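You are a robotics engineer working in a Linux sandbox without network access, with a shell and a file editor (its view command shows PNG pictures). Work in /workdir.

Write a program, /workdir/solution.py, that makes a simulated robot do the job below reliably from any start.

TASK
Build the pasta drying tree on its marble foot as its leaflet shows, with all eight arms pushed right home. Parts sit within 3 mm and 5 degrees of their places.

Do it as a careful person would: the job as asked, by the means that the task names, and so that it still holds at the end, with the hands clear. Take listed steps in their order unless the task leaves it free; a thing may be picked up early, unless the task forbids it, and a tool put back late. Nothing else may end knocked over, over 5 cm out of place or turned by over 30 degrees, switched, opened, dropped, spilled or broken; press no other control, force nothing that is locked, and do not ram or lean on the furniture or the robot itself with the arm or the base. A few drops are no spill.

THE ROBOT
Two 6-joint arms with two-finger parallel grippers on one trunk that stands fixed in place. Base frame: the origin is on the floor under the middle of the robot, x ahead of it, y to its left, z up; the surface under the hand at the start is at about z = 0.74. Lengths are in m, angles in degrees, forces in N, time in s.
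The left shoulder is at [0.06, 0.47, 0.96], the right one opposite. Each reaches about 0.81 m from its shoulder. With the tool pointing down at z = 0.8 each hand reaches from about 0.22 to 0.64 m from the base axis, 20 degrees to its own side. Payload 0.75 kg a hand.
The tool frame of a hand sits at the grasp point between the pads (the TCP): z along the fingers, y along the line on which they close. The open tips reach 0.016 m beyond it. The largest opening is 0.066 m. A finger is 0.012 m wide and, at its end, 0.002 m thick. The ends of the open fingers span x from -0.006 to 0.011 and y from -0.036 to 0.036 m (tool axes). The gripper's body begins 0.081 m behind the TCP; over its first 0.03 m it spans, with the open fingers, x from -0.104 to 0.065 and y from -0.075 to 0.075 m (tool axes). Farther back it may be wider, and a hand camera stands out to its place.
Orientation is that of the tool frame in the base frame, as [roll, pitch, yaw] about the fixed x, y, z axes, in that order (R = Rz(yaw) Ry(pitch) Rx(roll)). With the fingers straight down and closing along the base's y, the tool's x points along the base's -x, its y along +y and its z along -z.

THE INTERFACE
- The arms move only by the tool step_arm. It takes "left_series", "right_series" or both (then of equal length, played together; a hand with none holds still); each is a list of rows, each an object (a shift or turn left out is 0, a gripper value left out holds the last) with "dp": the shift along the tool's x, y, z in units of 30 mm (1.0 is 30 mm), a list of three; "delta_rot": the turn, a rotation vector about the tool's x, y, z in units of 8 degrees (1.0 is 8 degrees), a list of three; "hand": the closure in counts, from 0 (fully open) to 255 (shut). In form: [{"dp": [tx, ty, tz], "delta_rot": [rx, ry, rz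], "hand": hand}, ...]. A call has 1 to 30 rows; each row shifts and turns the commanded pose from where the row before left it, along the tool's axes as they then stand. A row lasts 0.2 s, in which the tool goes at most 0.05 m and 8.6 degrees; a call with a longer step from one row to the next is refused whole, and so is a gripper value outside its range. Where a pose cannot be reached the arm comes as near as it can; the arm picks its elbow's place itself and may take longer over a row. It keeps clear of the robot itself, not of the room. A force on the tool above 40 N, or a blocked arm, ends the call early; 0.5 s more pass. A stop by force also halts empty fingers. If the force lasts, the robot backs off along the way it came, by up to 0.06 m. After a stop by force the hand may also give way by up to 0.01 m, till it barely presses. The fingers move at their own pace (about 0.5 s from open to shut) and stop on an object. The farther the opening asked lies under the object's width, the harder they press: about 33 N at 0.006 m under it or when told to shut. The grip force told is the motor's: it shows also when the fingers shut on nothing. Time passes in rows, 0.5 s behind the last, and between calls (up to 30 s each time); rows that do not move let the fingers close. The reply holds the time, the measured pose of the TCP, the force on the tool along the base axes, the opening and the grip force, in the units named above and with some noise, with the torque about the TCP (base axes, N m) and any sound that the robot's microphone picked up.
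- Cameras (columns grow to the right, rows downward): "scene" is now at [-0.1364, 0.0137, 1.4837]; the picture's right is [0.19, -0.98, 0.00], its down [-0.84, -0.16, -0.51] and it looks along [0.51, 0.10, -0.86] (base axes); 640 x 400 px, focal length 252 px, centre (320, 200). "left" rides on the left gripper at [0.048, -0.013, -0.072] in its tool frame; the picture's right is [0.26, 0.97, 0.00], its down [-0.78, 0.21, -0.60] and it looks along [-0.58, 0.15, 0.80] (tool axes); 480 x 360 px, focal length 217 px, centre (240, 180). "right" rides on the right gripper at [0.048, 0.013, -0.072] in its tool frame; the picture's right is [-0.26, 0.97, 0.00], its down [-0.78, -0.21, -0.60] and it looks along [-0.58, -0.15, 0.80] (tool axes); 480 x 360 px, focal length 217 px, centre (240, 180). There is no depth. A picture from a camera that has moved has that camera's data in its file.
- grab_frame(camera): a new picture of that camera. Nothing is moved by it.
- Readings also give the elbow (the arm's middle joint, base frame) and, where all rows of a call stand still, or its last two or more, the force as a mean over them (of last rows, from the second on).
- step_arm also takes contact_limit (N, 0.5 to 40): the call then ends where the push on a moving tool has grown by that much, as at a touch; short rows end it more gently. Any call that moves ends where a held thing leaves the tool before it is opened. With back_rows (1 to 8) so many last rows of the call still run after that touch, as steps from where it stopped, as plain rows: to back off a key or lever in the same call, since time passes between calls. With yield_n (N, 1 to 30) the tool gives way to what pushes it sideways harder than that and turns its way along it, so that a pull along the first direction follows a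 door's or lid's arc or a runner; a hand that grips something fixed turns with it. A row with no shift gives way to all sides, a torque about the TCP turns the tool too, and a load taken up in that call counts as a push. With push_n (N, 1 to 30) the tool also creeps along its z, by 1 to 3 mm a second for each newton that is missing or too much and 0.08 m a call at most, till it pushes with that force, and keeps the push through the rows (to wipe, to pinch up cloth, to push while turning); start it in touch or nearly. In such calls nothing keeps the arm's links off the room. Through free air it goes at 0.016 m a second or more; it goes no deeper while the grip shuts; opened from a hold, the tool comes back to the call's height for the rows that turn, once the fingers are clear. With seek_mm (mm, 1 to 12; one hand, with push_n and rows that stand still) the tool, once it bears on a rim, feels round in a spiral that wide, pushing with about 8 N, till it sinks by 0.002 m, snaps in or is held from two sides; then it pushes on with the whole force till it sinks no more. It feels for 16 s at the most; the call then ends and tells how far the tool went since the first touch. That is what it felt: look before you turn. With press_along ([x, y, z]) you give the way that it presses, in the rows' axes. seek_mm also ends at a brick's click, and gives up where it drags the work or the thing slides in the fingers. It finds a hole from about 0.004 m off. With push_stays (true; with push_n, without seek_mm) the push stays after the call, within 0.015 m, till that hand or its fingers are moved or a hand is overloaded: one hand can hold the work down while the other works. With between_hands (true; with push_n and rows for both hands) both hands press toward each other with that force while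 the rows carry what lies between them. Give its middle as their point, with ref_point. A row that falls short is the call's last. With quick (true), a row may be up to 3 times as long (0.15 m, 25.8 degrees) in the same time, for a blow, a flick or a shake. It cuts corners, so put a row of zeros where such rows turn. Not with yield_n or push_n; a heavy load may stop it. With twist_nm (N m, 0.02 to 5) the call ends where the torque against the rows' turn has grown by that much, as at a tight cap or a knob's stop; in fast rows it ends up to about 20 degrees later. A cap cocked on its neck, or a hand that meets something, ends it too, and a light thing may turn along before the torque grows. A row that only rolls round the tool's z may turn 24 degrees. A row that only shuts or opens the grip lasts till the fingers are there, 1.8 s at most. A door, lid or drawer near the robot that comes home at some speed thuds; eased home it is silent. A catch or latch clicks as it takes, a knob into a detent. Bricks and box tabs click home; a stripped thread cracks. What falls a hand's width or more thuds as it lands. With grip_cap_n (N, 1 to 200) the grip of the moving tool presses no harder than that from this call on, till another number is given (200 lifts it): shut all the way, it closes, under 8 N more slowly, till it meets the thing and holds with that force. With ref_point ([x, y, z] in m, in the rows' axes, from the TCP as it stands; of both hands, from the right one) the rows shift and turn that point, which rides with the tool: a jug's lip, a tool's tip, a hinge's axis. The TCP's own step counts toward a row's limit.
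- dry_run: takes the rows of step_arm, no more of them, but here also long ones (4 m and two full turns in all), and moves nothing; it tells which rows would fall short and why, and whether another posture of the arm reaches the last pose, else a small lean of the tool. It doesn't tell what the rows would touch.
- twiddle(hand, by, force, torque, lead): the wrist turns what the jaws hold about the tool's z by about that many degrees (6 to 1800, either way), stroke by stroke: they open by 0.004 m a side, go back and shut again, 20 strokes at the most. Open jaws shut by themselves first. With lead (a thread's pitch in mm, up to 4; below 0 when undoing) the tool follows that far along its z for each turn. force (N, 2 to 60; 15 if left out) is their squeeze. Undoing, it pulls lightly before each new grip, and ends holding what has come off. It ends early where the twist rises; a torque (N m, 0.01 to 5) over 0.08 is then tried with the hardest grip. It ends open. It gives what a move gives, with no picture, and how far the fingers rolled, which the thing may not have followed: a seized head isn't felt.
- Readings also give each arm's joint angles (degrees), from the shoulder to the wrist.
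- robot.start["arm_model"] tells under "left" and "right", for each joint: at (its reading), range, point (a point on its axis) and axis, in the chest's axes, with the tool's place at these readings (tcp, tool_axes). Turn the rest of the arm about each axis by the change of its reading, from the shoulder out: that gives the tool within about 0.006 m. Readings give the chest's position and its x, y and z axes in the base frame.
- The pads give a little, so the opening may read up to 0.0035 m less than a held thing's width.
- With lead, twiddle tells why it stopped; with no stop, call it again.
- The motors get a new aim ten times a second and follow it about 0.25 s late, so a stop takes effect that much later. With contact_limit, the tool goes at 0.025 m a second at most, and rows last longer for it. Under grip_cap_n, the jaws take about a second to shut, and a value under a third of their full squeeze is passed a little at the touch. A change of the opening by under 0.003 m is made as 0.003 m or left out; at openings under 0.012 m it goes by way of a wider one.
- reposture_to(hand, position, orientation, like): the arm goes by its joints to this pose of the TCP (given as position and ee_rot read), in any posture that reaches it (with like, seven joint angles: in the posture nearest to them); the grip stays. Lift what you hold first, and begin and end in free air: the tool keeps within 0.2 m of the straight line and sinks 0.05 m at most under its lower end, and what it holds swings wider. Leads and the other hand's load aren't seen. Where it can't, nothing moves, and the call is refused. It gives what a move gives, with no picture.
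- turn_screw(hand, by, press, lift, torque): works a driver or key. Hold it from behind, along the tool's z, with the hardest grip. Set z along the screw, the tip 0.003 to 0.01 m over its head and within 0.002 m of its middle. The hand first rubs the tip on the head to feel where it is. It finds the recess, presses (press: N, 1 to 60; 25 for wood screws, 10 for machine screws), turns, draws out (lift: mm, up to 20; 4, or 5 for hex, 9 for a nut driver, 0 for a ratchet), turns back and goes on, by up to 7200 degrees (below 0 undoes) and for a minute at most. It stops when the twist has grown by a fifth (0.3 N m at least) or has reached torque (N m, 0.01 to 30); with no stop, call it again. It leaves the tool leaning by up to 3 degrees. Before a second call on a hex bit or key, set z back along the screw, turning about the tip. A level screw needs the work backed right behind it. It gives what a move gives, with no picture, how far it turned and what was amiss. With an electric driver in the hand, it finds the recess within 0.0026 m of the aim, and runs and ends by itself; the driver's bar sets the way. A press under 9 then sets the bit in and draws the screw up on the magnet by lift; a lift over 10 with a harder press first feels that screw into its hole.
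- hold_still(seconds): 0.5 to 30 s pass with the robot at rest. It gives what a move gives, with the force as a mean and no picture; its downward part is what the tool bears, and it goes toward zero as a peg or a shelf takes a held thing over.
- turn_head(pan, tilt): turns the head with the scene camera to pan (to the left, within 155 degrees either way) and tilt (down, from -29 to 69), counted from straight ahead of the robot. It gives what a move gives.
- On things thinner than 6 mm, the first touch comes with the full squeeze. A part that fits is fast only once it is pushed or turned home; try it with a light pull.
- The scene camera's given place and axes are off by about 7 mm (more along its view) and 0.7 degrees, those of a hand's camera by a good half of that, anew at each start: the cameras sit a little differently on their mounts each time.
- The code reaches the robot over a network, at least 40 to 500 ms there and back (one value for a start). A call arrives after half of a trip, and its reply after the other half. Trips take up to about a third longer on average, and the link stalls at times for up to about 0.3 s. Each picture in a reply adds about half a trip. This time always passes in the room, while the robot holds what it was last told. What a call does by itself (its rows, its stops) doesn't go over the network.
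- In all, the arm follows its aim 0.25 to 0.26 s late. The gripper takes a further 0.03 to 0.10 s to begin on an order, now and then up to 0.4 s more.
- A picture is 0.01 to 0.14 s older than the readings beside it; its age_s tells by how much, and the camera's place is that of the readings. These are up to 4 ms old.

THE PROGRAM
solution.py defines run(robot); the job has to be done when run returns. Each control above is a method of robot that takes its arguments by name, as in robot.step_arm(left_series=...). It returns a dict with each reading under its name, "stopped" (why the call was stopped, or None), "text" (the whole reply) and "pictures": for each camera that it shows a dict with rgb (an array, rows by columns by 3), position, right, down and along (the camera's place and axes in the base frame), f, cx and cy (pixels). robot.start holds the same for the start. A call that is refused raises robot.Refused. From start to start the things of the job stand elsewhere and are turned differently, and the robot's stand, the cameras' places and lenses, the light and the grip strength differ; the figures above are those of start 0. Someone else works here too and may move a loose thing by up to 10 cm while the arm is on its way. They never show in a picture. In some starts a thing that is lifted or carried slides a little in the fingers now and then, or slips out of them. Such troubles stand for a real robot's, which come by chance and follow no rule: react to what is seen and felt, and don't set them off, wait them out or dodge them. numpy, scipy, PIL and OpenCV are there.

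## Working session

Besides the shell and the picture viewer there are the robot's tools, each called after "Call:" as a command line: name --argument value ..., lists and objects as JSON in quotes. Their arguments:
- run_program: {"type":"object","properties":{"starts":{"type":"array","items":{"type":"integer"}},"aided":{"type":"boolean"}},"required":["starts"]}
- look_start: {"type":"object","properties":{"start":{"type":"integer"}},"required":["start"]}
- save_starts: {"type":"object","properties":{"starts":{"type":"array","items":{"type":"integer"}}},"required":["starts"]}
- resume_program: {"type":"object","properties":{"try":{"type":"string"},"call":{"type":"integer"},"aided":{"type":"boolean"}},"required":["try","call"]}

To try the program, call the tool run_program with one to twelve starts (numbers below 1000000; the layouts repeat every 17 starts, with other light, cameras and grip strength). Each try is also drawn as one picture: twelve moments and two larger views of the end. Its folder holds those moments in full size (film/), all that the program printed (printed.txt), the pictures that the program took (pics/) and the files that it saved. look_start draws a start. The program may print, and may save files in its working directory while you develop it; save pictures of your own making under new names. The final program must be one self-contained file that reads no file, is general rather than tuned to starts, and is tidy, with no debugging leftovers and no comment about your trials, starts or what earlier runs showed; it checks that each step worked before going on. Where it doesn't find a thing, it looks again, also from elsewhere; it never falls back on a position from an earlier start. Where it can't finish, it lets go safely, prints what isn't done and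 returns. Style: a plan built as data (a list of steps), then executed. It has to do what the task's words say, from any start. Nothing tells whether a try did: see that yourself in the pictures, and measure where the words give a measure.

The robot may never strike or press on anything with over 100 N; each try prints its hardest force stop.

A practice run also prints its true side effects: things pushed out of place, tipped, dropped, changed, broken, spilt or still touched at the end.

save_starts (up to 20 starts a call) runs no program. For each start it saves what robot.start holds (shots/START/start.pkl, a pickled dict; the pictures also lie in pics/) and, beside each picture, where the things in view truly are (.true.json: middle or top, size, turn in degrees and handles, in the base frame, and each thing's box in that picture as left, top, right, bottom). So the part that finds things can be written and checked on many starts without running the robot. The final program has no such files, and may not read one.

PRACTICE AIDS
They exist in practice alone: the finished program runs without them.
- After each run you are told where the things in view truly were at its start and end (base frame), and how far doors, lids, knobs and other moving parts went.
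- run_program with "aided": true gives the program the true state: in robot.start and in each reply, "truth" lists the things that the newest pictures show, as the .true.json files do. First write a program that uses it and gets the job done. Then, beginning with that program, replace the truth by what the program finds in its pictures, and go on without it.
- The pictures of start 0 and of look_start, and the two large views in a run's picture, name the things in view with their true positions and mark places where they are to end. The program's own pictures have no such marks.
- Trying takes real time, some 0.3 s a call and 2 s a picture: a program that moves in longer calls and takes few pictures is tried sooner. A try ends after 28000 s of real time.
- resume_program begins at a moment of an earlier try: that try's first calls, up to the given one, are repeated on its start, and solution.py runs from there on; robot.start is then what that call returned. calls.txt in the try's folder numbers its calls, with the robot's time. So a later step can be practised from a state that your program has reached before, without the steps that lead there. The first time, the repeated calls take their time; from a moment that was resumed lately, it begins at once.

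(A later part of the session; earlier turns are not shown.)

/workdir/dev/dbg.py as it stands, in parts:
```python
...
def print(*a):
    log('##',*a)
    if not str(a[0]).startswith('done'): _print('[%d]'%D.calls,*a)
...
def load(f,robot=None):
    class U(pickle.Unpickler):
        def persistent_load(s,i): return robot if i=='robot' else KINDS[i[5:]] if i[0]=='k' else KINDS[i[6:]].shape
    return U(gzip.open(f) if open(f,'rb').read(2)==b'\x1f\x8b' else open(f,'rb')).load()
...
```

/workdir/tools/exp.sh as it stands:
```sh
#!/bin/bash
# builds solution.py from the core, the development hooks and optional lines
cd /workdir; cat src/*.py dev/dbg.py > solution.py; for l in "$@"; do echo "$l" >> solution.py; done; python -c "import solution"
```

```bash
mkdir -p /workdir/dev && cd /workdir && cat > dev/endcheck.py <<'E'
import sys,re,numpy as np
def wrap(a,p): return (a+p/2)%p-p/2
for line in open(sys.argv[1]):
    if not line.strip(): continue
    s,rest=line.split(':',1)
    v=[list(map(float,x.split())) for x in rest.split(';')]
    st=np.array(v[:6]); arms=np.array(v[6:])
    off=np.abs(st[:,:2]-st[0,:2]).max()*1e3
    dz=np.abs(st[:,2]-np.array([.76,.838,.921,.959,.997,1.034])).max()*1e3
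    yaw=wrap(st[:,3]-st[0,3],90)
    lo=arms[arms[:,2]<.96]; hi=arms[arms[:,2]>.96]
    d=[np.linalg.norm(lo[:,:2]-st[2,:2],axis=1)*1e3,np.linalg.norm(hi[:,:2]-st[4,:2],axis=1)*1e3]
    h=[np.degrees(np.arctan2(*(a[:,:2]-c[:2]).T[::-1])) for a,c in((lo,st[2]),(hi,st[4]))]
    print(s,len(lo),len(hi),'off %.0f dz %.0f'%(off,dz),'yaw',yaw.astype(int),'arm dist %.1f..%.1f'%(np.min(d),np.max(d)),
      'low-foot %.1f up-foot %.1f'%(np.abs(wrap(h[0]-st[0,3]-45,90)).max(),np.abs(wrap(h[1]-st[0,3],90)).max()))
E
cat > /tmp/r47.txt <<'E'
1002: .433 .022 .76 -127;.433 .022 .838 -128;.433 .022 .921 142;.433 .022 .959 141;.433 .021 .997 -39;.433 .021 1.034 -129;.514 .034 .919;.42 .103 .919;.352 .01 .919;.445 -.059 .919;.495 -.032 .995;.485 .084 .995;.371 .074 .995;.382 -.042 .995
1003: .425 .026 .76 48;.425 .026 .838 -42;.425 .026 .921 -42;.425 .026 .959 -132;.425 .026 .997 137;.425 .026 1.034 137;.507 .033 .919;.419 .108 .919;.344 .02 .919;.431 -.055 .919;.484 -.03 .995;.48 .085 .995;.366 .082 .995;.369 -.032 .995
1004: .424 -.008 .76 -44;.424 -.008 .838 136;.424 -.008 .921 -44;.424 -.008 .959 -45;.424 -.008 .997 44;.424 -.008 1.034 44;.506 -.005 .919;.421 .073 .919;.343 -.011 .919;.427 -.09 .919;.48 -.068 .995;.483 .048 .995;.369 .051 .995;.366 -.064 .995
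1005: .443 .091 .76 -26;.443 .091 .838 -27;.443 .091 .921 63;.443 .091 .959 -28;.443 .091 .997 152;.443 .091 1.034 152;.52 .117 .919;.416 .168 .919;.366 .064 .919;.47 .014 .919;.514 .051 .995;.481 .162 .995;.37 .128 .995;.404 .019 .995
1006: .36 .026 .76 45;.36 .026 .838 -135;.36 .026 .921 45;.361 .026 .959 135;.361 .026 .997 -135;.361 .026 1.034 45;.442 .027 .919;.359 .107 .919;.279 .024 .919;.362 -.056 .919;.418 -.032 .995;.42 .082 .995;.304 .085 .995;.302 -.03 .995
1007: .423 -.01 .76 -41;.423 -.01 .838 49;.423 -.01 .921 -42;.423 -.009 .959 -132;.423 -.009 .997 139;.423 -.009 1.034 -41;.504 -.004 .919;.417 .072 .919;.342 -.015 .919;.429 -.091 .919;.485 -.062 .995;.477 .051 .995;.363 .046 .995;.37 -.07 .995
1008: .371 .035 .76 -43;.372 .035 .838 137;.372 .035 .921 47;.372 .036 .959 -43;.372 .036 .997 47;.371 .036 1.034 137;.453 .04 .919;.367 .117 .919;.29 .032 .919;.376 -.046 .919;.429 -.021 .995;.428 .094 .995;.312 .091 .995;.316 -.023 .995
1009: .393 .027 .76 52;.393 .027 .838 -129;.393 .027 .921 -40;.393 .027 .959 140;.393 .026 .997 49;.393 .026 1.034 49;.474 .036 .919;.383 .108 .919;.312 .017 .919;.402 -.054 .919;.454 -.028 .995;.447 .088 .995;.332 .08 .995;.339 -.035 .995
1010: .327 -.068 .76 37;.326 -.068 .838 127;.327 -.068 .921 -144;.327 -.068 .959 -55;.327 -.068 .997 125;.327 -.068 1.034 35;.408 -.079 .919;.337 .013 .919;.246 -.057 .919;.316 -.149 .919;.372 -.135 .995;.394 -.022 .995;.28 -.001 .995;.26 -.114 .995
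1011: .375 -.039 .76 -47;.375 -.039 .838 -48;.375 -.039 .921 -47;.375 -.039 .959 43;.375 -.039 .997 -137;.375 -.039 1.034 -137;.456 -.04 .919;.376 .043 .919;.293 -.038 .919;.374 -.12 .919;.431 -.098 .995;.434 .018 .995;.322 .022 .995;.315 -.093 .995
1012: .419 -.014 .76 -45;.419 -.014 .838 136;.419 -.014 .921 46;.419 -.014 .959 46;.419 -.014 .997 46;.419 -.013 1.034 46;.501 -.01 .919;.415 .068 .919;.338 -.017 .919;.422 -.095 .919;.478 -.069 .995;.476 .045 .995;.361 .044 .995;.362 -.072 .995
1013: .5 .085 .76 150;.5 .085 .838 -120;.5 .085 .921 61;.5 .086 .959 -29;.5 .086 .997 153;.5 .086 1.034 -117;.578 .11 .919;.476 .163 .919;.422 .061 .919;.524 .007 .919;.572 .048 .995;.537 .157 .995;.428 .125 .995;.462 .014 .995
E
python dev/endcheck.py /tmp/r47.txt; grep -n -i -E "stop|force|blocked" runs/047_start1008/calls.txt | head; tail -130 runs/047_start1008/calls.txt | cut -c1-150 | head -140
```

```text
1002 4 4 off 1 dz 0 yaw [ 0 -1 -1 -2 -2 -2] arm dist 81.1..82.0 low-foot 1.1 up-foot 3.5
1003 4 4 off 0 dz 0 yaw [ 0  0  0  0 -1 -1] arm dist 80.6..82.3 low-foot 1.9 up-foot 2.0
1004 4 4 off 0 dz 0 yaw [ 0  0  0 -1 -2 -2] arm dist 80.6..82.1 low-foot 1.1 up-foot 3.0
1005 4 4 off 0 dz 0 yaw [ 0 -1 -1 -2 -2 -2] arm dist 80.5..81.9 low-foot 0.3 up-foot 3.4
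1006 4 4 off 1 dz 0 yaw [0 0 0 0 0 0] arm dist 81.0..82.0 low-foot 1.4 up-foot 1.5
1007 4 4 off 1 dz 0 yaw [ 0  0 -1 -1  0  0] arm dist 80.7..82.2 low-foot 0.5 up-foot 1.5
1008 4 4 off 1 dz 0 yaw [0 0 0 0 0 0] arm dist 80.6..82.2 low-foot 1.5 up-foot 2.0
1009 4 4 off 1 dz 0 yaw [ 0 -1 -2 -2 -3 -3] arm dist 81.5..82.2 low-foot 0.7 up-foot 3.5
1010 4 4 off 1 dz 0 yaw [ 0  0 -1 -2 -2 -2] arm dist 80.7..81.8 low-foot 1.0 up-foot 3.1
1011 4 4 off 0 dz 0 yaw [ 0 -1  0  0  0  0] arm dist 80.7..82.0 low-foot 1.3 up-foot 2.0
1012 4 4 off 1 dz 0 yaw [0 1 1 1 1 1] arm dist 80.7..82.1 low-foot 2.8 up-foot 2.0
1013 4 4 off 1 dz 0 yaw [0 0 1 1 3 3] arm dist 80.1..81.9 low-foot 2.8 up-foot 2.5
626 1217.6 s step_arm
627 1219.0 s step_arm
628 1219.1 s grab_frame
629 1221.0 s step_arm
630 1222.4 s step_arm
631 1223.8 s step_arm
632 1225.2 s step_arm
633 1225.3 s grab_frame
634 1227.2 s step_arm
635 1228.6 s step_arm
636 1230.0 s step_arm
637 1231.4 s step_arm
638 1232.8 s step_arm
639 1237.5 s step_arm
640 1238.3 s step_arm
641 1240.7 s step_arm
642 1247.5 s step_arm
643 1248.5 s step_arm
644 1248.6 s grab_frame
645 1250.8 s step_arm
646 1252.2 s step_arm
647 1253.8 s step_arm
648 1255.3 s step_arm
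649 1257.7 s step_arm
650 1258.5 s step_arm
651 1260.1 s step_arm
652 1262.5 s step_arm
653 1262.6 s grab_frame
654 1269.6 s step_arm
655 1272.0 s step_arm
656 1272.1 s grab_frame
657 1274.0 s step_arm
658 1275.4 s step_arm
659 1276.8 s step_arm
660 1278.4 s step_arm
661 1278.5 s grab_frame
662 1280.1 s step_arm
663 1281.5 s step_arm
664 1282.9 s step_arm
665 1284.4 s step_arm
666 1286.1 s step_arm
667 1287.5 s reposture_to
668 1288.5 s step_arm
669 1290.8 s step_arm
670 1290.8 s grab_frame
671 1293.4 s step_arm
672 1294.8 s step_arm
673 1296.2 s step_arm
674 1296.2 s grab_frame
675 1297.7 s step_arm
676 1299.3 s step_arm
677 1300.8 s step_arm
678 1302.1 s step_arm
679 1304.3 s step_arm
680 1305.7 s step_arm
681 1308.1 s step_arm
682 1314.9 s step_arm
683 1316.2 s step_arm
684 1316.3 s grab_frame
685 1319.0 s step_arm
686 1320.6 s step_arm
687 1322.1 s step_arm
688 1323.7 s step_arm
689 1323.8 s grab_frame
690 1325.9 s step_arm
691 1327.3 s step_arm
692 1328.7 s step_arm
693 1330.1 s step_arm
694 1330.2 s grab_frame
695 1332.1 s step_arm
696 1333.5 s step_arm
697 1334.8 s step_arm
698 1336.2 s step_arm
699 1338.0 s step_arm
700 1340.2 s step_arm
701 1340.3 s grab_frame
702 1341.6 s step_arm
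703 1344.0 s step_arm
704 1350.9 s step_arm
705 1354.3 s step_arm
706 1354.3 s grab_frame
707 1356.5 s step_arm
708 1357.9 s step_arm
709 1359.3 s step_arm
710 1360.7 s step_arm
711 1362.8 s step_arm
712 1363.6 s step_arm
713 1364.8 s step_arm
714 1367.2 s step_arm
715 1367.2 s grab_frame
716 1371.6 s step_arm
717 1371.7 s grab_frame
718 1376.7 s step_arm
719 1376.8 s grab_frame
720 1383.6 s step_arm
721 1385.4 s step_arm
722 1385.4 s grab_frame
723 1387.8 s step_arm
724 1387.9 s grab_frame
725 1389.5 s step_arm
726 1390.9 s step_arm
727 1392.3 s step_arm
728 1393.7 s step_arm
729 1395.9 s step_arm
730 1397.1 s step_arm
731 1399.2 s step_arm
732 1406.0 s step_arm
733 1409.2 s step_arm
734 1409.3 s grab_frame
735 1411.8 s step_arm
736 1413.2 s step_arm
737 1414.5 s step_arm
738 1416.0 s step_arm
739 1416.0 s grab_frame
740 1418.0 s step_arm
741 1419.4 s step_arm
742 1420.8 s step_arm
743 1420.9 s grab_frame
744 1422.8 s step_arm
745 1424.2 s step_arm
746 1425.6 s step_arm
747 1427.0 s step_arm
748 1428.2 s step_arm
749 1430.2 s step_arm
750 1430.2 s grab_frame
751 1431.6 s step_arm
752 1432.8 s step_arm
753 1435.1 s step_arm
754 1435.2 s grab_frame
755 1440.2 s step_arm
```

View /workdir/runs/047_start1008/film.png

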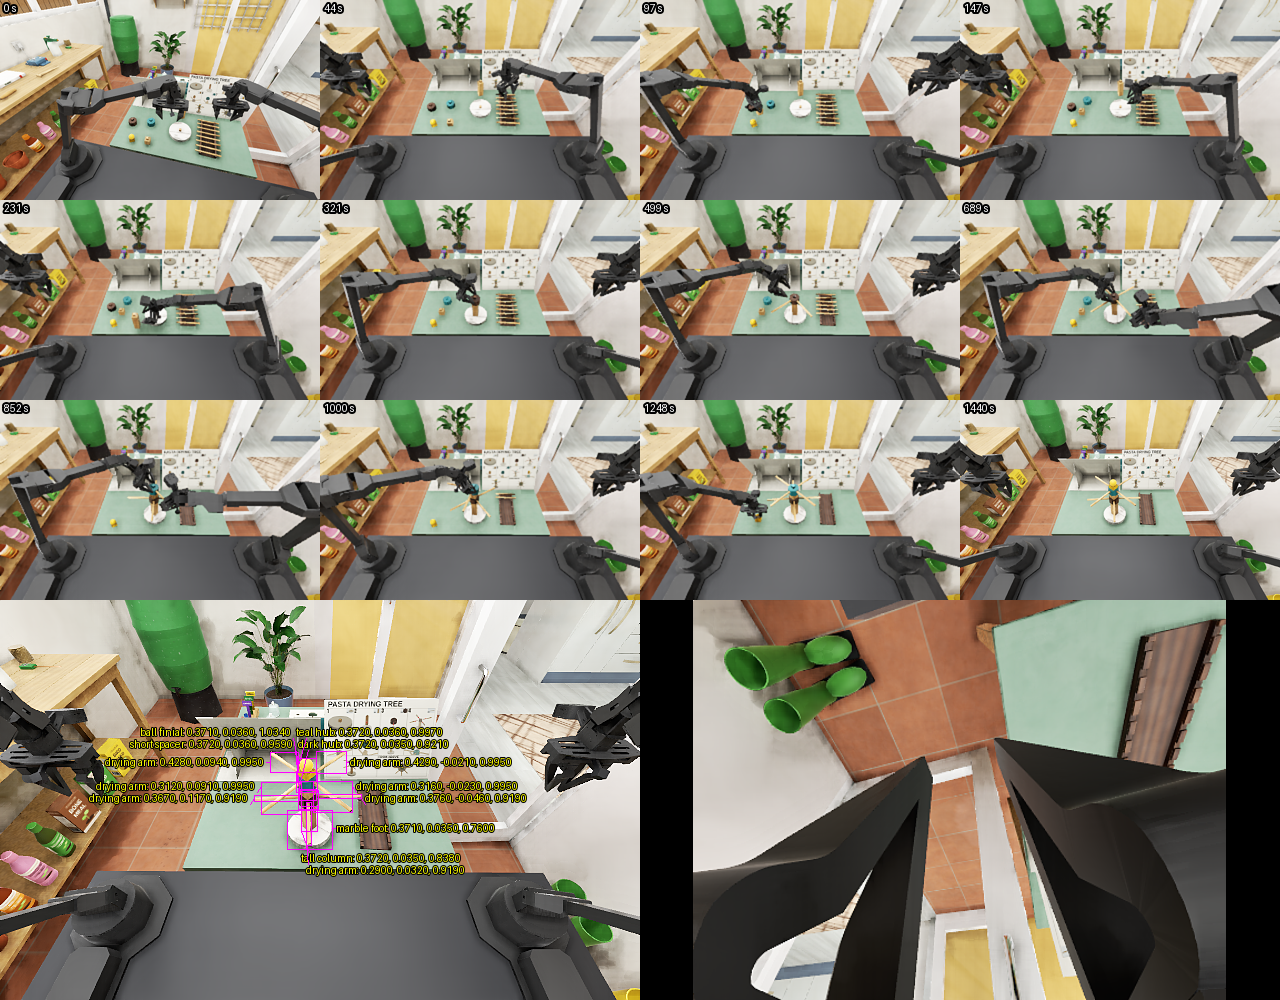

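```bash
cd /workdir && cat tools/crop.py; ls runs/047_start1008/pics | grep png | tail -32 | tr '\n' ' '; awk '$1>=590' runs/047_start1008/calls.txt | grep -n grab | tr '\n' ';'
```

```text
import sys,cv2,numpy as np,glob
# crop.py run x0 y0 w h scale cols n...   (coordinates in the 2x overlay)
r=glob.glob('/workdir/runs/%s*'%sys.argv[1])[0]; x,y,w,h=map(int,sys.argv[2:6]); sc=float(sys.argv[6]); cols=int(sys.argv[7]); ims=[]
for n in sys.argv[8:]:
    im=cv2.resize(cv2.imread(r+'/fit%03d.jpg'%int(n))[y:y+h,x:x+w],None,fx=sc,fy=sc,interpolation=cv2.INTER_CUBIC if sc>1 else cv2.INTER_AREA); cv2.putText(im,n,(4,16),0,0.6,(0,255,255),2); ims.append(im)
while len(ims)%cols: ims.append(ims[0]*0)
cv2.imwrite('/tmp/m.png',np.vstack([np.hstack(ims[i:i+cols]) for i in range(0,len(ims),cols)]))
636_left.png 641_right.png 647_right.png 651_right.png 658_left.png 662_left.png 665_left.png 675_left.png 680_left.png 685_left.png 690_left.png 702_left.png 711_left.png 714_left.png 719_left.png 728_left.png 732_left.png 743_left.png 748_left.png 753_left.png 760_left.png 765_left.png 774_left.png 776_left.png 778_left.png 782_left.png 784_left.png 794_left.png 799_left.png 803_left.png 810_left.png 814_left.png 2:591 1153.0 s grab_frame;6:595 1158.5 s grab_frame;13:602 1172.8 s grab_frame;16:605 1183.3 s grab_frame;19:608 1186.7 s grab_frame;29:618 1206.2 s grab_frame;34:623 1212.9 s grab_frame;39:628 1219.1 s grab_frame;44:633 1225.3 s grab_frame;55:644 1248.6 s grab_frame;64:653 1262.6 s grab_frame;67:656 1272.1 s grab_frame;72:661 1278.5 s grab_frame;81:670 1290.8 s grab_frame;85:674 1296.2 s grab_frame;95:684 1316.3 s grab_frame;100:689 1323.8 s grab_frame;105:694 1330.2 s grab_frame;112:701 1340.3 s grab_frame;117:706 1354.3 s grab_frame;126:715 1367.2 s grab_frame;128:717 1371.7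 s grab_frame;130:719 1376.8 s grab_frame;133:722 1385.4 s grab_frame;135:724 1387.9 s grab_frame;145:734 1409.3 s grab_frame;150:739 1416.0 s grab_frame;154:743 1420.9 s grab_frame;161:750 1430.2 s grab_frame;165:754 1435.2 s grab_frame;
```

```bash
cd /workdir && python - <<'E'
import cv2,numpy as np
ns=[662,665,675,680,685,690,702,711,714,719,728,732,743,748,753,760]
ims=[]
for n in ns:
    im=cv2.imread(f'runs/047_start1008/pics/{n}_left.png'); im=cv2.resize(im,None,fx=0.8,fy=0.8,interpolation=cv2.INTER_AREA); cv2.putText(im,str(n),(4,16),0,0.6,(0,0,255),2); ims.append(im)
cv2.imwrite('/tmp/m.png',np.vstack([np.hstack(ims[i:i+4]) for i in range(0,16,4)]))
E
```

```text
(no output)
```

View /tmp/m.png

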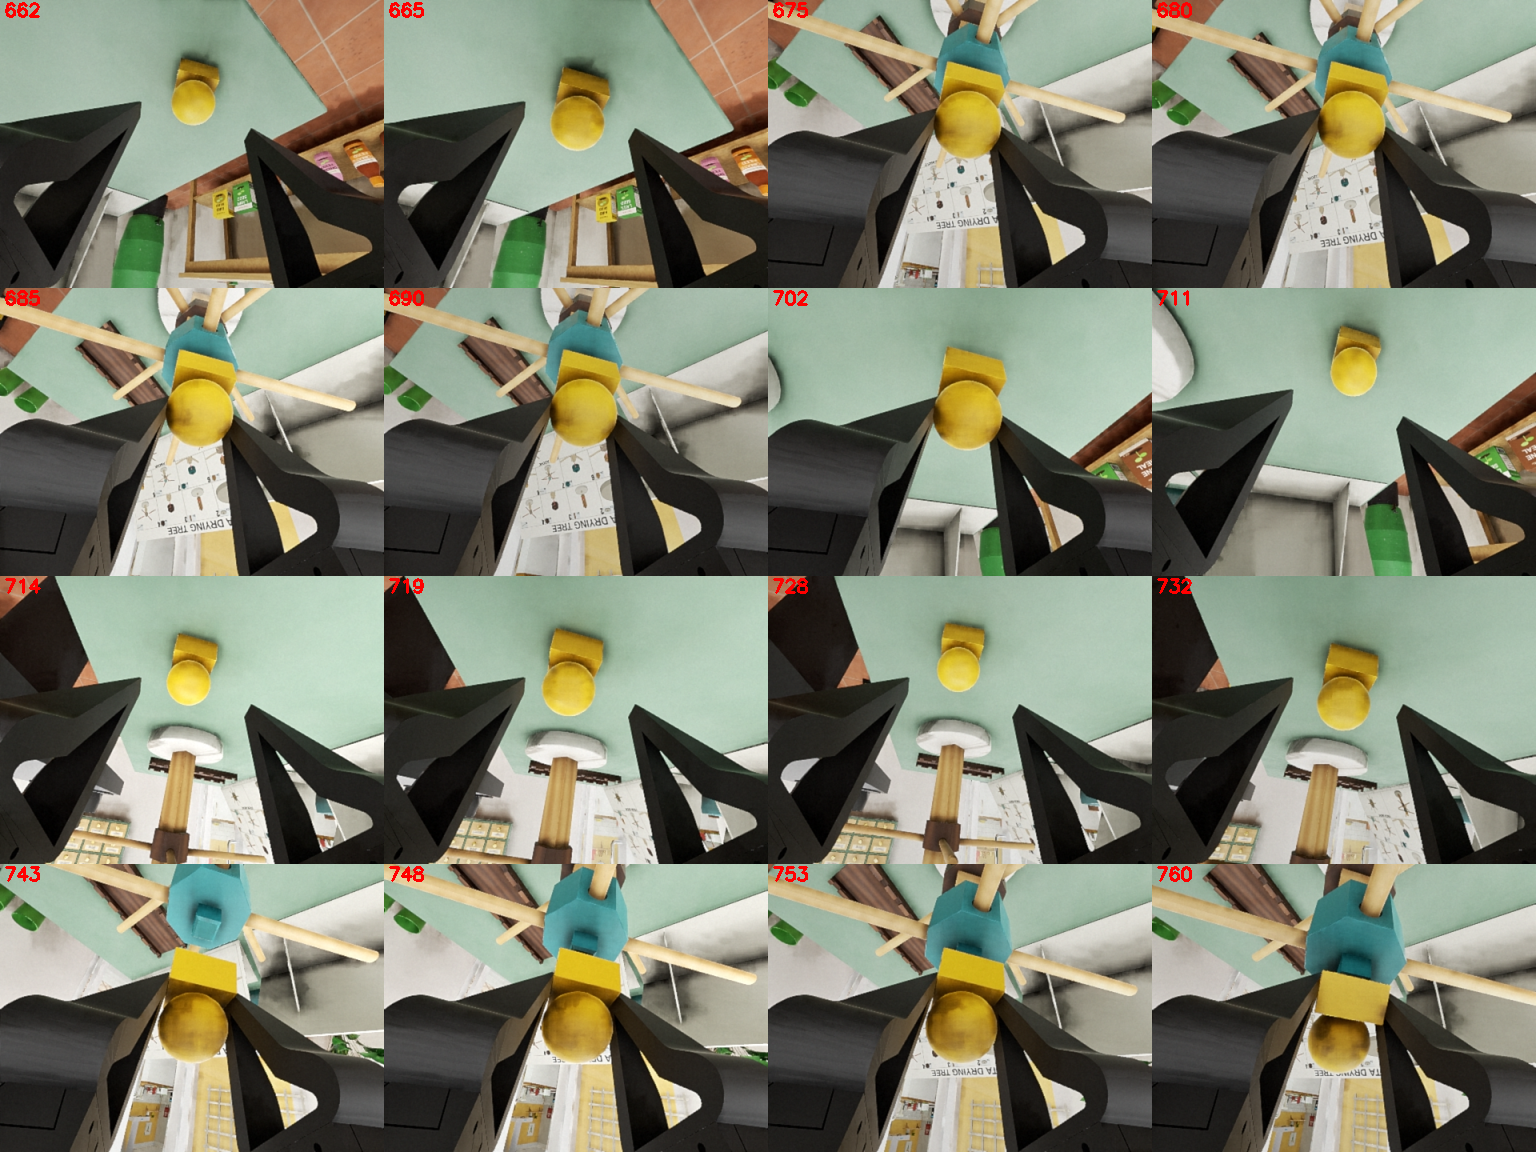

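```bash
cd /workdir/runs/047_start1008 && ls | head -20; for n in 665 675 702 714 719 728 732; do python - <<E
import json
d=json.load(open('pics/${n}_left.json')); print($n,{k:(v if not isinstance(v,list) else [round(x,3) for x in v]) for k,v in d.items() if k in('position','along','down','t','time')})
E
done; sed -n 1,200p /workdir/dev/dbg.py | head -150
```

```text
calls.txt
film
film.png
pics
printed.txt
solution.py
665 {'position': [0.239, 0.261, 0.857], 'down': [0.467, 0.407, 0.785], 'along': [0.61, 0.495, -0.619]}
675 {'position': [0.317, 0.081, 1.132], 'down': [0.577, -0.331, 0.747], 'along': [0.6, -0.449, -0.662]}
702 {'position': [0.279, 0.253, 0.876], 'down': [0.696, 0.162, 0.699], 'along': [0.676, 0.178, -0.715]}
714 {'position': [0.335, 0.363, 0.869], 'down': [0.218, -0.425, 0.879], 'along': [0.083, -0.889, -0.451]}
719 {'position': [0.336, 0.346, 0.847], 'down': [0.203, -0.409, 0.889], 'along': [0.105, -0.894, -0.435]}
728 {'position': [0.329, 0.362, 0.881], 'down': [0.199, -0.426, 0.883], 'along': [0.107, -0.886, -0.452]}
732 {'position': [0.32, 0.348, 0.841], 'down': [0.257, -0.409, 0.876], 'along': [0.175, -0.871, -0.458]}


# development hooks, appended to the program for experiments
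import json, pickle, os, sys, time, traceback
np.set_printoptions(precision=1, suppress=True, linewidth=200)
NAMES={'marble foot':'foot','tall column':'column','dark hub':'dark hub','short spacer':'spacer','teal hub':'teal hub','ball finial':'finial'}
def mmdeg(x): return np.r_[x[:3]/MM,x[3:]/DEG]
class D:
    calls=0; t=0; n=0; reply={}; truth=[]; view=None; cell=None; out=None; resume=None; stop_after=None; fits=[]
def log(*a):
    if D.out is None: D.out=open('log.txt','w')
    _print('[%d %.0fs]'%(D.calls,D.t),*a,file=D.out,flush=True)
_print=print
def print(*a):
    log('##',*a)
    if not str(a[0]).startswith('done'): _print('[%d]'%D.calls,*a)
class Proxy:
    def __init__(s,r): s.r=r; s.start=r.start; s.Refused=r.Refused
    def __getattr__(s,name):
        f=getattr(s.r,name)
        def call(**k):
            try: r=f(**k)
            except s.Refused as e: D.calls+=1; log('REFUSED',name,e); raise
            D.calls+=1; D.t=r.get('t',D.t); D.reply=r
            if name=='grab_frame' and 'truth' in r: D.truth=r['truth']; json.dump(D.truth,open('truth%03d.json'%(D.n+1),'w'))
            x=[l[:200] for l in r['text'].split('\n') if not l.startswith(('left_','right_','left joints','right joints','chest','head','t:','truth')) and 'stops so far' not in l]
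            if x and name!='grab_frame': log('   TEXT',name,x)
            return r
        return call
def wrap_method(cls,name,after=None,before=None):
    f=getattr(cls,name)
    def g(s,*a,**k):
        m=before(s,*a,**k) if before else None
        r=f(s,*a,**k)
        if after: after(s,r,m,*a,**k)
        return r
    setattr(cls,name,g)
def flush_view():
    v=D.view
    if v is None: return
    im=cv2.resize(v.rgb[:,:,::-1],None,fx=2,fy=2,interpolation=cv2.INTER_CUBIC)
    for px,col in v.marks:
        for p in px: cv2.circle(im,tuple(int(x) for x in np.round((p+0.5)*2-0.5)),1,col,-1)
    cv2.imwrite('fit%03d.jpg'%v.n,im if v.camera is D.cell.head else im[::-1,::-1]); D.view=None
def new_view(s,v,m,*a):
    flush_view(); D.n+=1; v.n=D.n; v.marks=[]; D.view=v; dump((s,v.rgb,v.f,v.centre,v.free,v.camera),'pic%03d.pkl'%D.n); log(' pic',v.n,a[0].side if a else 'scene')
wrap_method(Cell,'picture',new_view); wrap_method(Cell,'overview',new_view)
wrap_method(Sight,'best_fit',lambda s,r,m,*a,**k:D.fits.append(r))
def pre_track(s,view,part,*a): D.fits=[]; return s.belief.relative(part,view.camera)[0] if part.parent else None
def post_track(s,r,m,view,part,*a):
    a=a and a[0] is not None and np.shape(a[0])==(4,4)
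    if not D.fits or D.fits[0].count<5 and not r: return
    if a and not r and D.fits[0].share<0.6: return
    T=s.belief.relative(part,view.camera)[0] if part.parent else D.fits[-1].T
    if not r and a: T=D.fits[-1].T
    view.marks.append((view.edges(part.shape,T,s.blockers(view,part))[1],(0,0,255) if r else (255,0,255)))
    R=view.camera.world()[:3,:3]
    log('    ','ident' if a else 'track',part.name,'OK' if r else 'NO',' '.join('%.2f/%d'%(f.share,f.count) for f in D.fits),mmdeg(np.kron(np.eye(2),R)@gap(T,m)) if m is not None and r else carry(view.camera.world(),T[:3,3])/MM)
wrap_method(Sight,'track',post_track,pre_track); wrap_method(Sight,'identify',post_track,pre_track)
wrap_method(Sight,'reconsider',lambda s,r,m,v,p:log('     reconsider',p.name,mmdeg(gap(inverse(m)@p.T,np.eye(4)))) if not np.allclose(m,p.T) else None,lambda s,v,p:p.T)
wrap_method(Cell,'calibrate',lambda s,r,m,a:log('  calibrate',a.side,r,a.camera.T[:3,3]/MM))
def F(arm): return np.array(D.reply.get(arm.side+'_ft_force',[0,0,0]))
wrap_method(Arm,'settle',lambda s,r,m,T,tip=np.eye(4),within=0:log('   settle',s.side,D.calls-m,mmdeg(gap(s.pose@tip,T))),lambda s,*a,**k:D.calls)
def post_push(s,r,m,poses,tip):
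    q=s.joints_for(poses[-1]@inverse(tip)); p=s.load
    log('   push' if len(poses)<3 else '   rock',s.side,mmdeg(gap(s.pose@tip,poses[-1])),'F',F(s),'other',(s.cell.other(s).pose[:3,3]-m)/MM,'dq10',np.round(10*(s.linkage.read-q)).astype(int),s.way.astype(int),'off',p.offset()[:3,3]/MM if p.host else '')
wrap_method(Arm,'push',post_push,lambda s,*a:s.cell.other(s).pose[:3,3])
wrap_method(Handler,'grasp',lambda s,r,m,arm,part,g,*a,**k:log('  GRASPED',arm.side,part.name,a,'w %.1f'%(arm.width/MM),'tilt %.0f'%(180-slope_of(arm.pose)),mmdeg(gap(part.T,inverse(g))),'q',arm.linkage.read.round(0)))
wrap_method(Handler,'press',lambda s,r,m,arm,*a:log('  PRESSED',arm.load.name,mmdeg(gap(arm.load.offset(),np.eye(4)))))
def truths():
    T={NAMES.get(t['name'],t['name']):t for t in D.truth}; out=[]
    for n in NAMES.values():
        if n in T and (n=='foot' or T[n]['centre'][2]>0.82): out.append('%s %s y%.0f t%.0f'%(n,[round(x*1000) for x in T[n]['centre']],T[n]['yaw'],T[n]['tilt']))
    for t in D.truth:
        if t['name']=='drying arm' and t['centre'][2]>0.88:
            h=T.get('dark hub' if t['centre'][2]<0.96 else 'teal hub')
            if h: out.append('d%.0f'%(103-1000*np.hypot(*(np.array(h['centre'])-t['centre'])[:2])))
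    return ' | '.join(out)
wrap_method(Handler,'proud',lambda s,r,m,arm,part:log('  PROUD',part.name,'%.1f'%(r/MM),mmdeg(gap(part.offset(),np.eye(4))),truths()))
wrap_method(Builder,'turn',lambda s,r,m,hub,d,*a:log('  TURNED %.0f'%d,'%.1f'%wrap(heading(hub.world()[:3,0])-m),'F',F(s.left),s.foot.at/MM),lambda s,hub,d,*a:heading(hub.world()[:3,0]))
wrap_method(Cell,'confirm',lambda s,r,m,arm,part,*a:log('     truth',truths()) if part.host and D.truth else None)
wrap_method(Builder,'best_workplace',lambda s,r,m,*a:log('  workplace',r/MM,'foot',s.foot.at/MM,'table',np.array([s.table.front,*s.table.backs])/MM))
wrap_method(Handler,'set_down',None,lambda s,arm,T:log('  SET DOWN',arm.load.name,T[:3,3]/MM))
D.arms=0.4; D.way=[]; D.drop=0; D.late=10; D.armed=None; D.rng=None; D.dropped=set()
def pre_travel(s,arm,T):
    p=arm.load
    if D.rng is None: D.rng=np.random.default_rng(int(abs(s.robot.start['left_position'][0])*1e6))
    if D.drop and p and not p.host and p is not s.foot and p.name not in D.dropped:
        D.dropped.add(p.name)
        if D.rng.random()<D.drop*(D.arms if p.is_arm else 1): D.armed=arm
wrap_method(Cell,'travel',lambda s,r,m,arm,T:log('   settle travel',arm.side,mmdeg(gap(arm.pose,T))),pre_travel)
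_play=Arm.play
def let_fall(s,rows,k):
    rows=[dict(r) for r in rows[:k+3]]; rows[k]['hand']=int(max(0,255*(1-(s.width+0.012)/0.066)))
    s.cell.take(s.robot.step_arm(**{s.side+'_series':rows+[{},{}]})); log('  DROPPED',s.load.name,k,s.load.at/MM); s.reset(s.command(s.linkage.read))
    part=s.load; s.load=None; part.lose(); s.grip(part.opening); raise Trouble(f'the {part.name} was let fall')
def play(s,rows):
    if D.armed is s and len(rows)>8:
        D.armed=None; let_fall(s,rows,int(D.rng.integers(0,min(len(rows)-3,D.late))))
    _play(s,rows)
Arm.play=play
import types
_m=sys.modules['sol']=types.ModuleType('sol')
for _n,_c in list(globals().items()):
    if isinstance(_c,type) and _c.__module__==__name__: _c.__module__='sol'; setattr(_m,_n,_c)
import gzip
class Pk(pickle.Pickler):
    def persistent_id(s,o):
        if isinstance(o,Proxy): return 'robot'
        for n,k in KINDS.items():
            if o is k: return 'kind:'+n
            if o is k.shape: return 'shape:'+n
def dump(o,f):
    with gzip.open(f,'wb',1) as h: Pk(h).dump(o)
def load(f,robot=None):
    class U(pickle.Unpickler):
        def persistent_load(s,i): return robot if i=='robot' else KINDS[i[5:]] if i[0]=='k' else KINDS[i[6:]].shape
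    return U(gzip.open(f) if open(f,'rb').read(2)==b'\x1f\x8b' else open(f,'rb')).load()
def snapshot(b,finished): dump((b,[s.words for s in finished]),'state%04d.pkl'%D.calls)
def run(robot):
    robot=Proxy(robot); t0=time.process_time()
    builder, finished, failures = Builder(robot), set(), Counter()
    if D.resume:
        builder,f=load(D.resume,robot); finished={s for k,s in enumerate(PLAN) if s.words in f or k in f}; builder.robot=robot; D.calls=int(D.resume[-8:-4])
        for a in builder.arms: a.robot=robot; a.__dict__.setdefault('gripped',a.width)
        for p in builder.parts.values(): p.kind=KINDS['arm' if p.is_arm else p.name]; p.shape=p.kind.shape; p.__dict__.setdefault('misses',0); p.__dict__.setdefault('absences',0); p.__dict__.setdefault('presses',0); p.__dict__.setdefault('origin',None); p.__dict__.setdefault('sought',False); p.__dict__.setdefault('gripped',p.T)
    D.cell=builder
    try:
        while True:
            open_steps = [step for step in PLAN if step not in finished or not holds(builder, step)]
            if not open_steps or failures[open_steps[0]] >= TRIES or sum(failures.values())>=MAXFAIL: break
            step = open_steps[0]; snapshot(builder,finished)
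            try:
                if PLAN.index(step) in D.way:
                    D.way.remove(PLAN.index(step)); away=level(D.rng.uniform(-70,70))*0.12
                    log('FORCED WAY',away/MM,builder.make_way(types.SimpleNamespace(at=builder.foot.at+away)),builder.foot.at/MM)
                step.action(builder, *step.arguments); finished.add(step); print("done:", step.words)
                if D.stop_after==PLAN.index(step): break
            except Trouble as trouble:
                failures[step] += 1; print(f"trouble ({step.words}): {trouble}")
        builder.withdraw()
        for step in open_steps[:1]: print("not done:", step.words)
    except Exception: print(traceback.format_exc()[-900:])
    flush_view(); print('calls',D.calls,'pics',D.n,'cpu %.0f'%(time.process_time()-t0))
MAXFAIL=10
```

```bash
cd /workdir && tools/exp.sh "MAXFAIL=25" && md5sum solution.py final_candidate_1.py
```

```text
bf3390f951d3ceb574129af83842a7a6  solution.py
a9979bebbfef15df09fe9b652394bdd7  final_candidate_1.py
```

Call:
run_program --starts '[1008,1002]' --aided true

```text
start 1008: the program ran to its end; ended at 1241 s after 626 calls; force stops 0; side effects: none; picture: runs/048_start1008/film.png
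truly, at the start (base frame, m): marble foot middle [0.421, -0.003, 0.76], turned 179.0 degrees; tall column middle [0.567, -0.003, 0.812], turned -67.0 degrees; dark hub middle [0.427, 0.343, 0.765], turned -118.0 degrees; short spacer middle [0.302, 0.192, 0.767], turned 3.0 degrees; teal hub middle [0.452, 0.211, 0.765], turned -26.0 degrees; ball finial middle [0.297, 0.299, 0.766], turned 116.0 degrees; drying arm middle [0.301, -0.182, 0.761], turned 0.0 degrees; drying arm middle [0.336, -0.183, 0.761], turned 0.0 degrees; drying arm middle [0.371, -0.185, 0.761], turned 0.0 degrees; drying arm middle [0.406, -0.187, 0.761], turned 0.0 degrees; drying arm middle [0.441, -0.189, 0.761], turned 0.0 degrees; drying arm middle [0.476, -0.191, 0.761], turned 0.0 degrees; drying arm middle [0.511, -0.192, 0.761], turned 0.0 degrees; drying arm middle [0.546, -0.194, 0.761], turned 0.0 degrees; arm rest middle [0.424, -0.188, 0.75], turned -93.0 degrees; leaflet middle [0.715, -0.225, 0.873], turned -89.0 degrees
truly, at the end (base frame, m): marble foot middle [0.405, 0.023, 0.76], turned -38.0 degrees; tall column middle [0.405, 0.023, 0.838], turned -38.0 degrees; dark hub middle [0.405, 0.023, 0.921], turned -129.0 degrees; short spacer middle [0.405, 0.023, 0.959], turned -40.0 degrees; teal hub middle [0.405, 0.023, 0.997], turned 140.0 degrees; ball finial middle [0.405, 0.023, 1.034], turned 50.0 degrees; drying arm middle [0.486, 0.033, 0.919], turned -174.0 degrees; drying arm middle [0.395, 0.104, 0.919], turned -84.0 degrees; drying arm middle [0.324, 0.013, 0.919], turned 6.0 degrees; drying arm middle [0.415, -0.058, 0.919], turned 96.0 degrees; drying arm middle [0.466, -0.031, 0.995], turned 139.0 degrees; drying arm middle [0.456, 0.086, 0.995],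 turned -130.0 degrees; drying arm middle [0.342, 0.075, 0.995], turned -40.0 degrees; drying arm middle [0.351, -0.038, 0.995], turned 49.0 degrees
[116] trouble (put the column on the foot): the column could not be taken as it lay
[626] calls 626 pics 142 cpu 73

start 1002: the program ran to its end; ended at 1243 s after 587 calls; force stops 0; side effects: none; picture: runs/048_start1002/film.png
truly, at the start (base frame, m): marble foot middle [0.446, 0.03, 0.76], turned 91.0 degrees; tall column middle [0.539, 0.313, 0.812], turned -162.0 degrees; dark hub middle [0.423, 0.214, 0.765], turned 167.0 degrees; short spacer middle [0.338, 0.171, 0.767], turned 78.0 degrees; teal hub middle [0.538, 0.204, 0.765], turned 109.0 degrees; ball finial middle [0.425, 0.326, 0.766], turned 158.0 degrees; drying arm middle [0.324, -0.3, 0.761], turned 0.0 degrees; drying arm middle [0.359, -0.297, 0.761], turned 0.0 degrees; drying arm middle [0.394, -0.294, 0.761], turned 0.0 degrees; drying arm middle [0.429, -0.291, 0.761], turned 0.0 degrees; drying arm middle [0.464, -0.288, 0.761], turned 0.0 degrees; drying arm middle [0.498, -0.285, 0.761], turned 0.0 degrees; drying arm middle [0.533, -0.282, 0.761], turned 0.0 degrees; drying arm middle [0.568, -0.279, 0.761], turned 0.0 degrees; arm rest middle [0.446, -0.29, 0.75], turned -85.0 degrees; leaflet middle [0.699, -0.22, 0.873], turned -90.0 degrees
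truly, at the end (base frame, m): marble foot middle [0.429, 0.021, 0.76], turned -132.0 degrees; tall column middle [0.429, 0.021, 0.838], turned -132.0 degrees; dark hub middle [0.429, 0.021, 0.921], turned 138.0 degrees; short spacer middle [0.429, 0.021, 0.959], turned 48.0 degrees; teal hub middle [0.43, 0.021, 0.997], turned -43.0 degrees; ball finial middle [0.43, 0.021, 1.034], turned 47.0 degrees; drying arm middle [0.51, 0.027, 0.919], turned -176.0 degrees; drying arm middle [0.423, 0.102, 0.919], turned -86.0 degrees; drying arm middle [0.348, 0.015, 0.919], turned 4.0 degrees; drying arm middle [0.436, -0.06, 0.919], turned 94.0 degrees; drying arm middle [0.489, -0.036, 0.995], turned 137.0 degrees; drying arm middle [0.486, 0.08, 0.995], turned -134.0 degrees; drying arm middle [0.371, 0.077, 0.995], turned -43.0 degrees; drying arm middle [0.375, -0.039, 0.995], turned 134.0 degrees
[532] trouble (push arm 4 of 4 home in the teal hub): the arm 3 does not go into its fit
[587] calls 587 pics 139 cpu 67
```

```bash
cd /workdir && cat > solution.py <<'E'
def run(robot):
    print(robot.start["text"][:1500])
    r = robot.grab_frame(camera="scene")
    r = robot.grab_frame(camera="left")
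    for t in r.get("truth", []):
        print(t)
E
```

```text
(no output)
```

Call:
resume_program --try "047_start1008" --call 666 --aided true

```text
start 1008: the program ran to its end; ended at 1286 s after 2 calls; force stops 1, the hardest at 40 N; side effects: none; picture: runs/049_start1008/film.png
truly, at the start (base frame, m): marble foot middle [0.421, -0.003, 0.76], turned 179.0 degrees; tall column middle [0.567, -0.003, 0.812], turned -67.0 degrees; dark hub middle [0.427, 0.343, 0.765], turned -118.0 degrees; short spacer middle [0.302, 0.192, 0.767], turned 3.0 degrees; teal hub middle [0.452, 0.211, 0.765], turned -26.0 degrees; ball finial middle [0.297, 0.299, 0.766], turned 116.0 degrees; drying arm middle [0.301, -0.182, 0.761], turned 0.0 degrees; drying arm middle [0.336, -0.183, 0.761], turned 0.0 degrees; drying arm middle [0.371, -0.185, 0.761], turned 0.0 degrees; drying arm middle [0.406, -0.187, 0.761], turned 0.0 degrees; drying arm middle [0.441, -0.189, 0.761], turned 0.0 degrees; drying arm middle [0.476, -0.191, 0.761], turned 0.0 degrees; drying arm middle [0.511, -0.192, 0.761], turned 0.0 degrees; drying arm middle [0.546, -0.194, 0.761], turned 0.0 degrees; arm rest middle [0.424, -0.188, 0.75], turned -93.0 degrees; leaflet middle [0.715, -0.225, 0.873], turned -89.0 degrees
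truly, at the end (base frame, m): marble foot middle [0.371, 0.035, 0.76], turned -43.0 degrees; tall column middle [0.371, 0.035, 0.838], turned 137.0 degrees; dark hub middle [0.372, 0.036, 0.921], turned 48.0 degrees; short spacer middle [0.372, 0.036, 0.959], turned -43.0 degrees; teal hub middle [0.372, 0.036, 0.997], turned 46.0 degrees; ball finial middle [0.337, 0.257, 0.766], turned 90.0 degrees; drying arm middle [0.366, 0.117, 0.919], turned -87.0 degrees; drying arm middle [0.29, 0.03, 0.919], turned 3.0 degrees; drying arm middle [0.377, -0.046, 0.919], turned 93.0 degrees; drying arm middle [0.429, -0.022, 0.995], turned 135.0 degrees; drying arm middle [0.43, 0.093, 0.995], turned -134.0 degrees; drying arm middle [0.313, 0.092, 0.995], turned -44.0 degrees; drying arm middle [0.314, -0.022, 0.995], turned 45.0 degrees; leaflet middle [0.701, 0.21, 0.873], turned 90.0 degrees
joints allow a turn about the tool's z of: [50.0, -290.0]
chest position: [-0.0001, -0.0002, 0.96]
chest axes: [[1.0, -0.0001, 0.0001], [0.0001, 1.0, 0.0], [-0.0001, 0.0, 1.0]]
head pan, tilt: [0.0, 50.0]
stops so far: 1, the hardest at 40 N
stopped in row 6 (left hand): the force on the tool passed its limit at 40 N (the readings are from after the stop); the commanded pose is now the measured one
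{'name': 'marble foot', 'centre': [0.371, 0.035, 0.76], 'size': [0.15, 0.15, 0.041], 'yaw': -43.0, 'tilt': 0, 'foot_top_z': [0.74, 0.781]}
{'name': 'tall column', 'centre': [0.371, 0.035, 0.838], 'size': [0.034, 0.034, 0.145], 'yaw': 137.0, 'tilt': 0, 'foot_top_z': [0.766, 0.911]}
{'name': 'dark hub', 'centre': [0.372, 0.036, 0.921], 'size': [0.056, 0.056, 0.051], 'yaw': 48.0, 'tilt': 0, 'foot_top_z': [0.896, 0.947]}
{'name': 'short spacer', 'centre': [0.372, 0.036, 0.959], 'size': [0.034, 0.034, 0.055], 'yaw': -43.0, 'tilt': 0, 'foot_top_z': [0.932, 0.987]}
{'name': 'teal hub', 'centre': [0.372, 0.036, 0.997], 'size': [0.056, 0.056, 0.051], 'yaw': 46.0, 'tilt': 0, 'foot_top_z': [0.972, 1.023]}
{'name': 'ball finial', 'centre': [0.337, 0.257, 0.766], 'size': [0.036, 0.036, 0.053], 'yaw': 90.0, 'tilt': 0, 'foot_top_z': [0.74, 0.793]}
{'name': 'drying arm', 'centre': [0.453, 0.041, 0.919], 'size': [0.01, 0.01, 0.15], 'yaw': -177.0, 'tilt': 92, 'foot_top_z': [0.912, 0.926]}
{'name': 'drying arm', 'centre': [0.366, 0.117, 0.919], 'size': [0.01, 0.01, 0.15], 'yaw': -87.0, 'tilt': 92, 'foot_top_z': [0.912, 0.926]}
{'name': 'drying arm', 'centre': [0.29, 0.03, 0.919], 'size': [0.01, 0.01, 0.15], 'yaw': 3.0, 'tilt': 92, 'foot_top_z': [0.912, 0.926]}
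{'name': 'drying arm', 'centre': [0.377, -0.046, 0.919], 'size': [0.01, 0.01, 0.15], 'yaw': 93.0, 'tilt': 92, 'foot_top_z': [0.912, 0.926]}
{'name': 'drying arm', 'centre': [0.429, -0.022, 0.995], 'size': [0.01, 0.01, 0.15], 'yaw': 135.0, 'tilt': 92, 'foot_top_z': [0.988, 1.002]}
{'name': 'drying arm', 'centre': [0.43, 0.093, 0.995], 'size': [0.01, 0.01, 0.15], 'yaw': -134.0, 'tilt': 92, 'foot_top_z': [0.988, 1.002]}
{'name': 'drying arm', 'centre': [0.313, 0.092, 0.995], 'size': [0.01, 0.01, 0.15], 'yaw': -44.0, 'tilt': 92, 'foot_top_z': [0.988, 1.002]}
{'name': 'drying arm', 'centre': [0.314, -0.022, 0.995], 'size': [0.01, 0.01, 0.15], 'yaw': 45.0, 'tilt': 92, 'foot_top_z': [0.988, 1.002]}
{'name': 'leaflet', 'centre': [0.701, 0.21, 0.873], 'size': [0.42, 0.193, 0.265], 'yaw': 90.0, 'tilt': 0, 'foot_top_z': [0.74, 1.005]}
```

```bash
cd /workdir && cp final_candidate_1.py solution.py; head -30 runs/049_start1008/printed.txt | cut -c1-200; ls runs/049_start1008/pics | tail -6; python - <<'E'
import cv2,numpy as np,glob
fs=sorted(glob.glob('/workdir/runs/049_start1008/pics/*.png'))[-2:]
print(fs)
ims=[cv2.imread(f) for f in fs]
ims=[cv2.resize(i[130:300,190:400],None,fx=4,fy=4,interpolation=cv2.INTER_CUBIC) if i.shape[1]==640 else cv2.resize(i,(907,680)) for i in ims]
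cv2.imwrite('/tmp/m.png',np.hstack(ims))
E
```

```text
t: 1286.1
left_position: [0.3324, 0.2674, 0.7625]
left_ee_rot: [-176.6, 26.8, 90.6]
left_ft_force: [5.5, -3.8, 0.1]
left_torque: [0.2, -0.47, 0.3]
left_grip_width: 0.0655
left_grip_force: 0.0
left_joint angles: [21.7, 23.6, 0.0, 130.7, 57.2, 31.4, -119.9]
left_elbow: [0.2221, 0.4049, 1.2112]
right_position: [0.2514, -0.4935, 1.1023]
right_ee_rot: [177.6, -1.0, 177.6]
right_ft_force: [0.0, 0.0, 0.0]
right_torque: [0.03, 0.0, -0.04]
right_grip_width: 0.0258
right_grip_force: 0.1
right_joint angles: [-9.3, -30.0, 0.0, 109.9, 2.3, 101.3, -6.6]
right_elbow: [-0.0371, -0.4542, 1.2501]
left joints allow a turn about the tool's z of: [50.0, -290.0]
chest position: [-0.0001, -0.0002, 0.96]
chest axes: [[1.0, -0.0001, 0.0001], [0.0001, 1.0, 0.0], [-0.0001, 0.0, 1.0]]
head pan, tilt: [0.0, 50.0]
stops so far: 1, the hardest at 40 N
stopped in row 6 (left hand): the force on the tool passed its limit at 40 N (the readings are from after the stop); the commanded pose is now the measured one
{'name': 'marble foot', 'centre': [0.371, 0.035, 0.76], 'size': [0.15, 0.15, 0.041], 'yaw': -43.0, 'tilt': 0, 'foot_top_z': [0.74, 0.781]}
{'name': 'tall column', 'centre': [0.371, 0.035, 0.838], 'size': [0.034, 0.034, 0.145], 'yaw': 137.0, 'tilt': 0, 'foot_top_z': [0.766, 0.911]}
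{'name': 'dark hub', 'centre': [0.372, 0.036, 0.921], 'size': [0.056, 0.056, 0.051], 'yaw': 48.0, 'tilt': 0, 'foot_top_z': [0.896, 0.947]}
{'name': 'short spacer', 'centre': [0.372, 0.036, 0.959], 'size': [0.034, 0.034, 0.055], 'yaw': -43.0, 'tilt': 0, 'foot_top_z': [0.932, 0.987]}
{'name': 'teal hub', 'centre': [0.372, 0.036, 0.997], 'size': [0.056, 0.056, 0.051], 'yaw': 46.0, 'tilt': 0, 'foot_top_z': [0.972, 1.023]}
{'name': 'ball finial', 'centre': [0.337, 0.257, 0.766], 'size': [0.036, 0.036, 0.053], 'yaw': 90.0, 'tilt': 0, 'foot_top_z': [0.74, 0.793]}
{'name': 'drying arm', 'centre': [0.453, 0.041, 0.919], 'size': [0.01, 0.01, 0.15], 'yaw': -177.0, 'tilt': 92, 'foot_top_z': [0.912, 0.926]}
727_scene.json
727_scene.png
728_left.json
728_left.png
['/workdir/runs/049_start1008/pics/727_scene.png', '/workdir/runs/049_start1008/pics/728_left.png']
```

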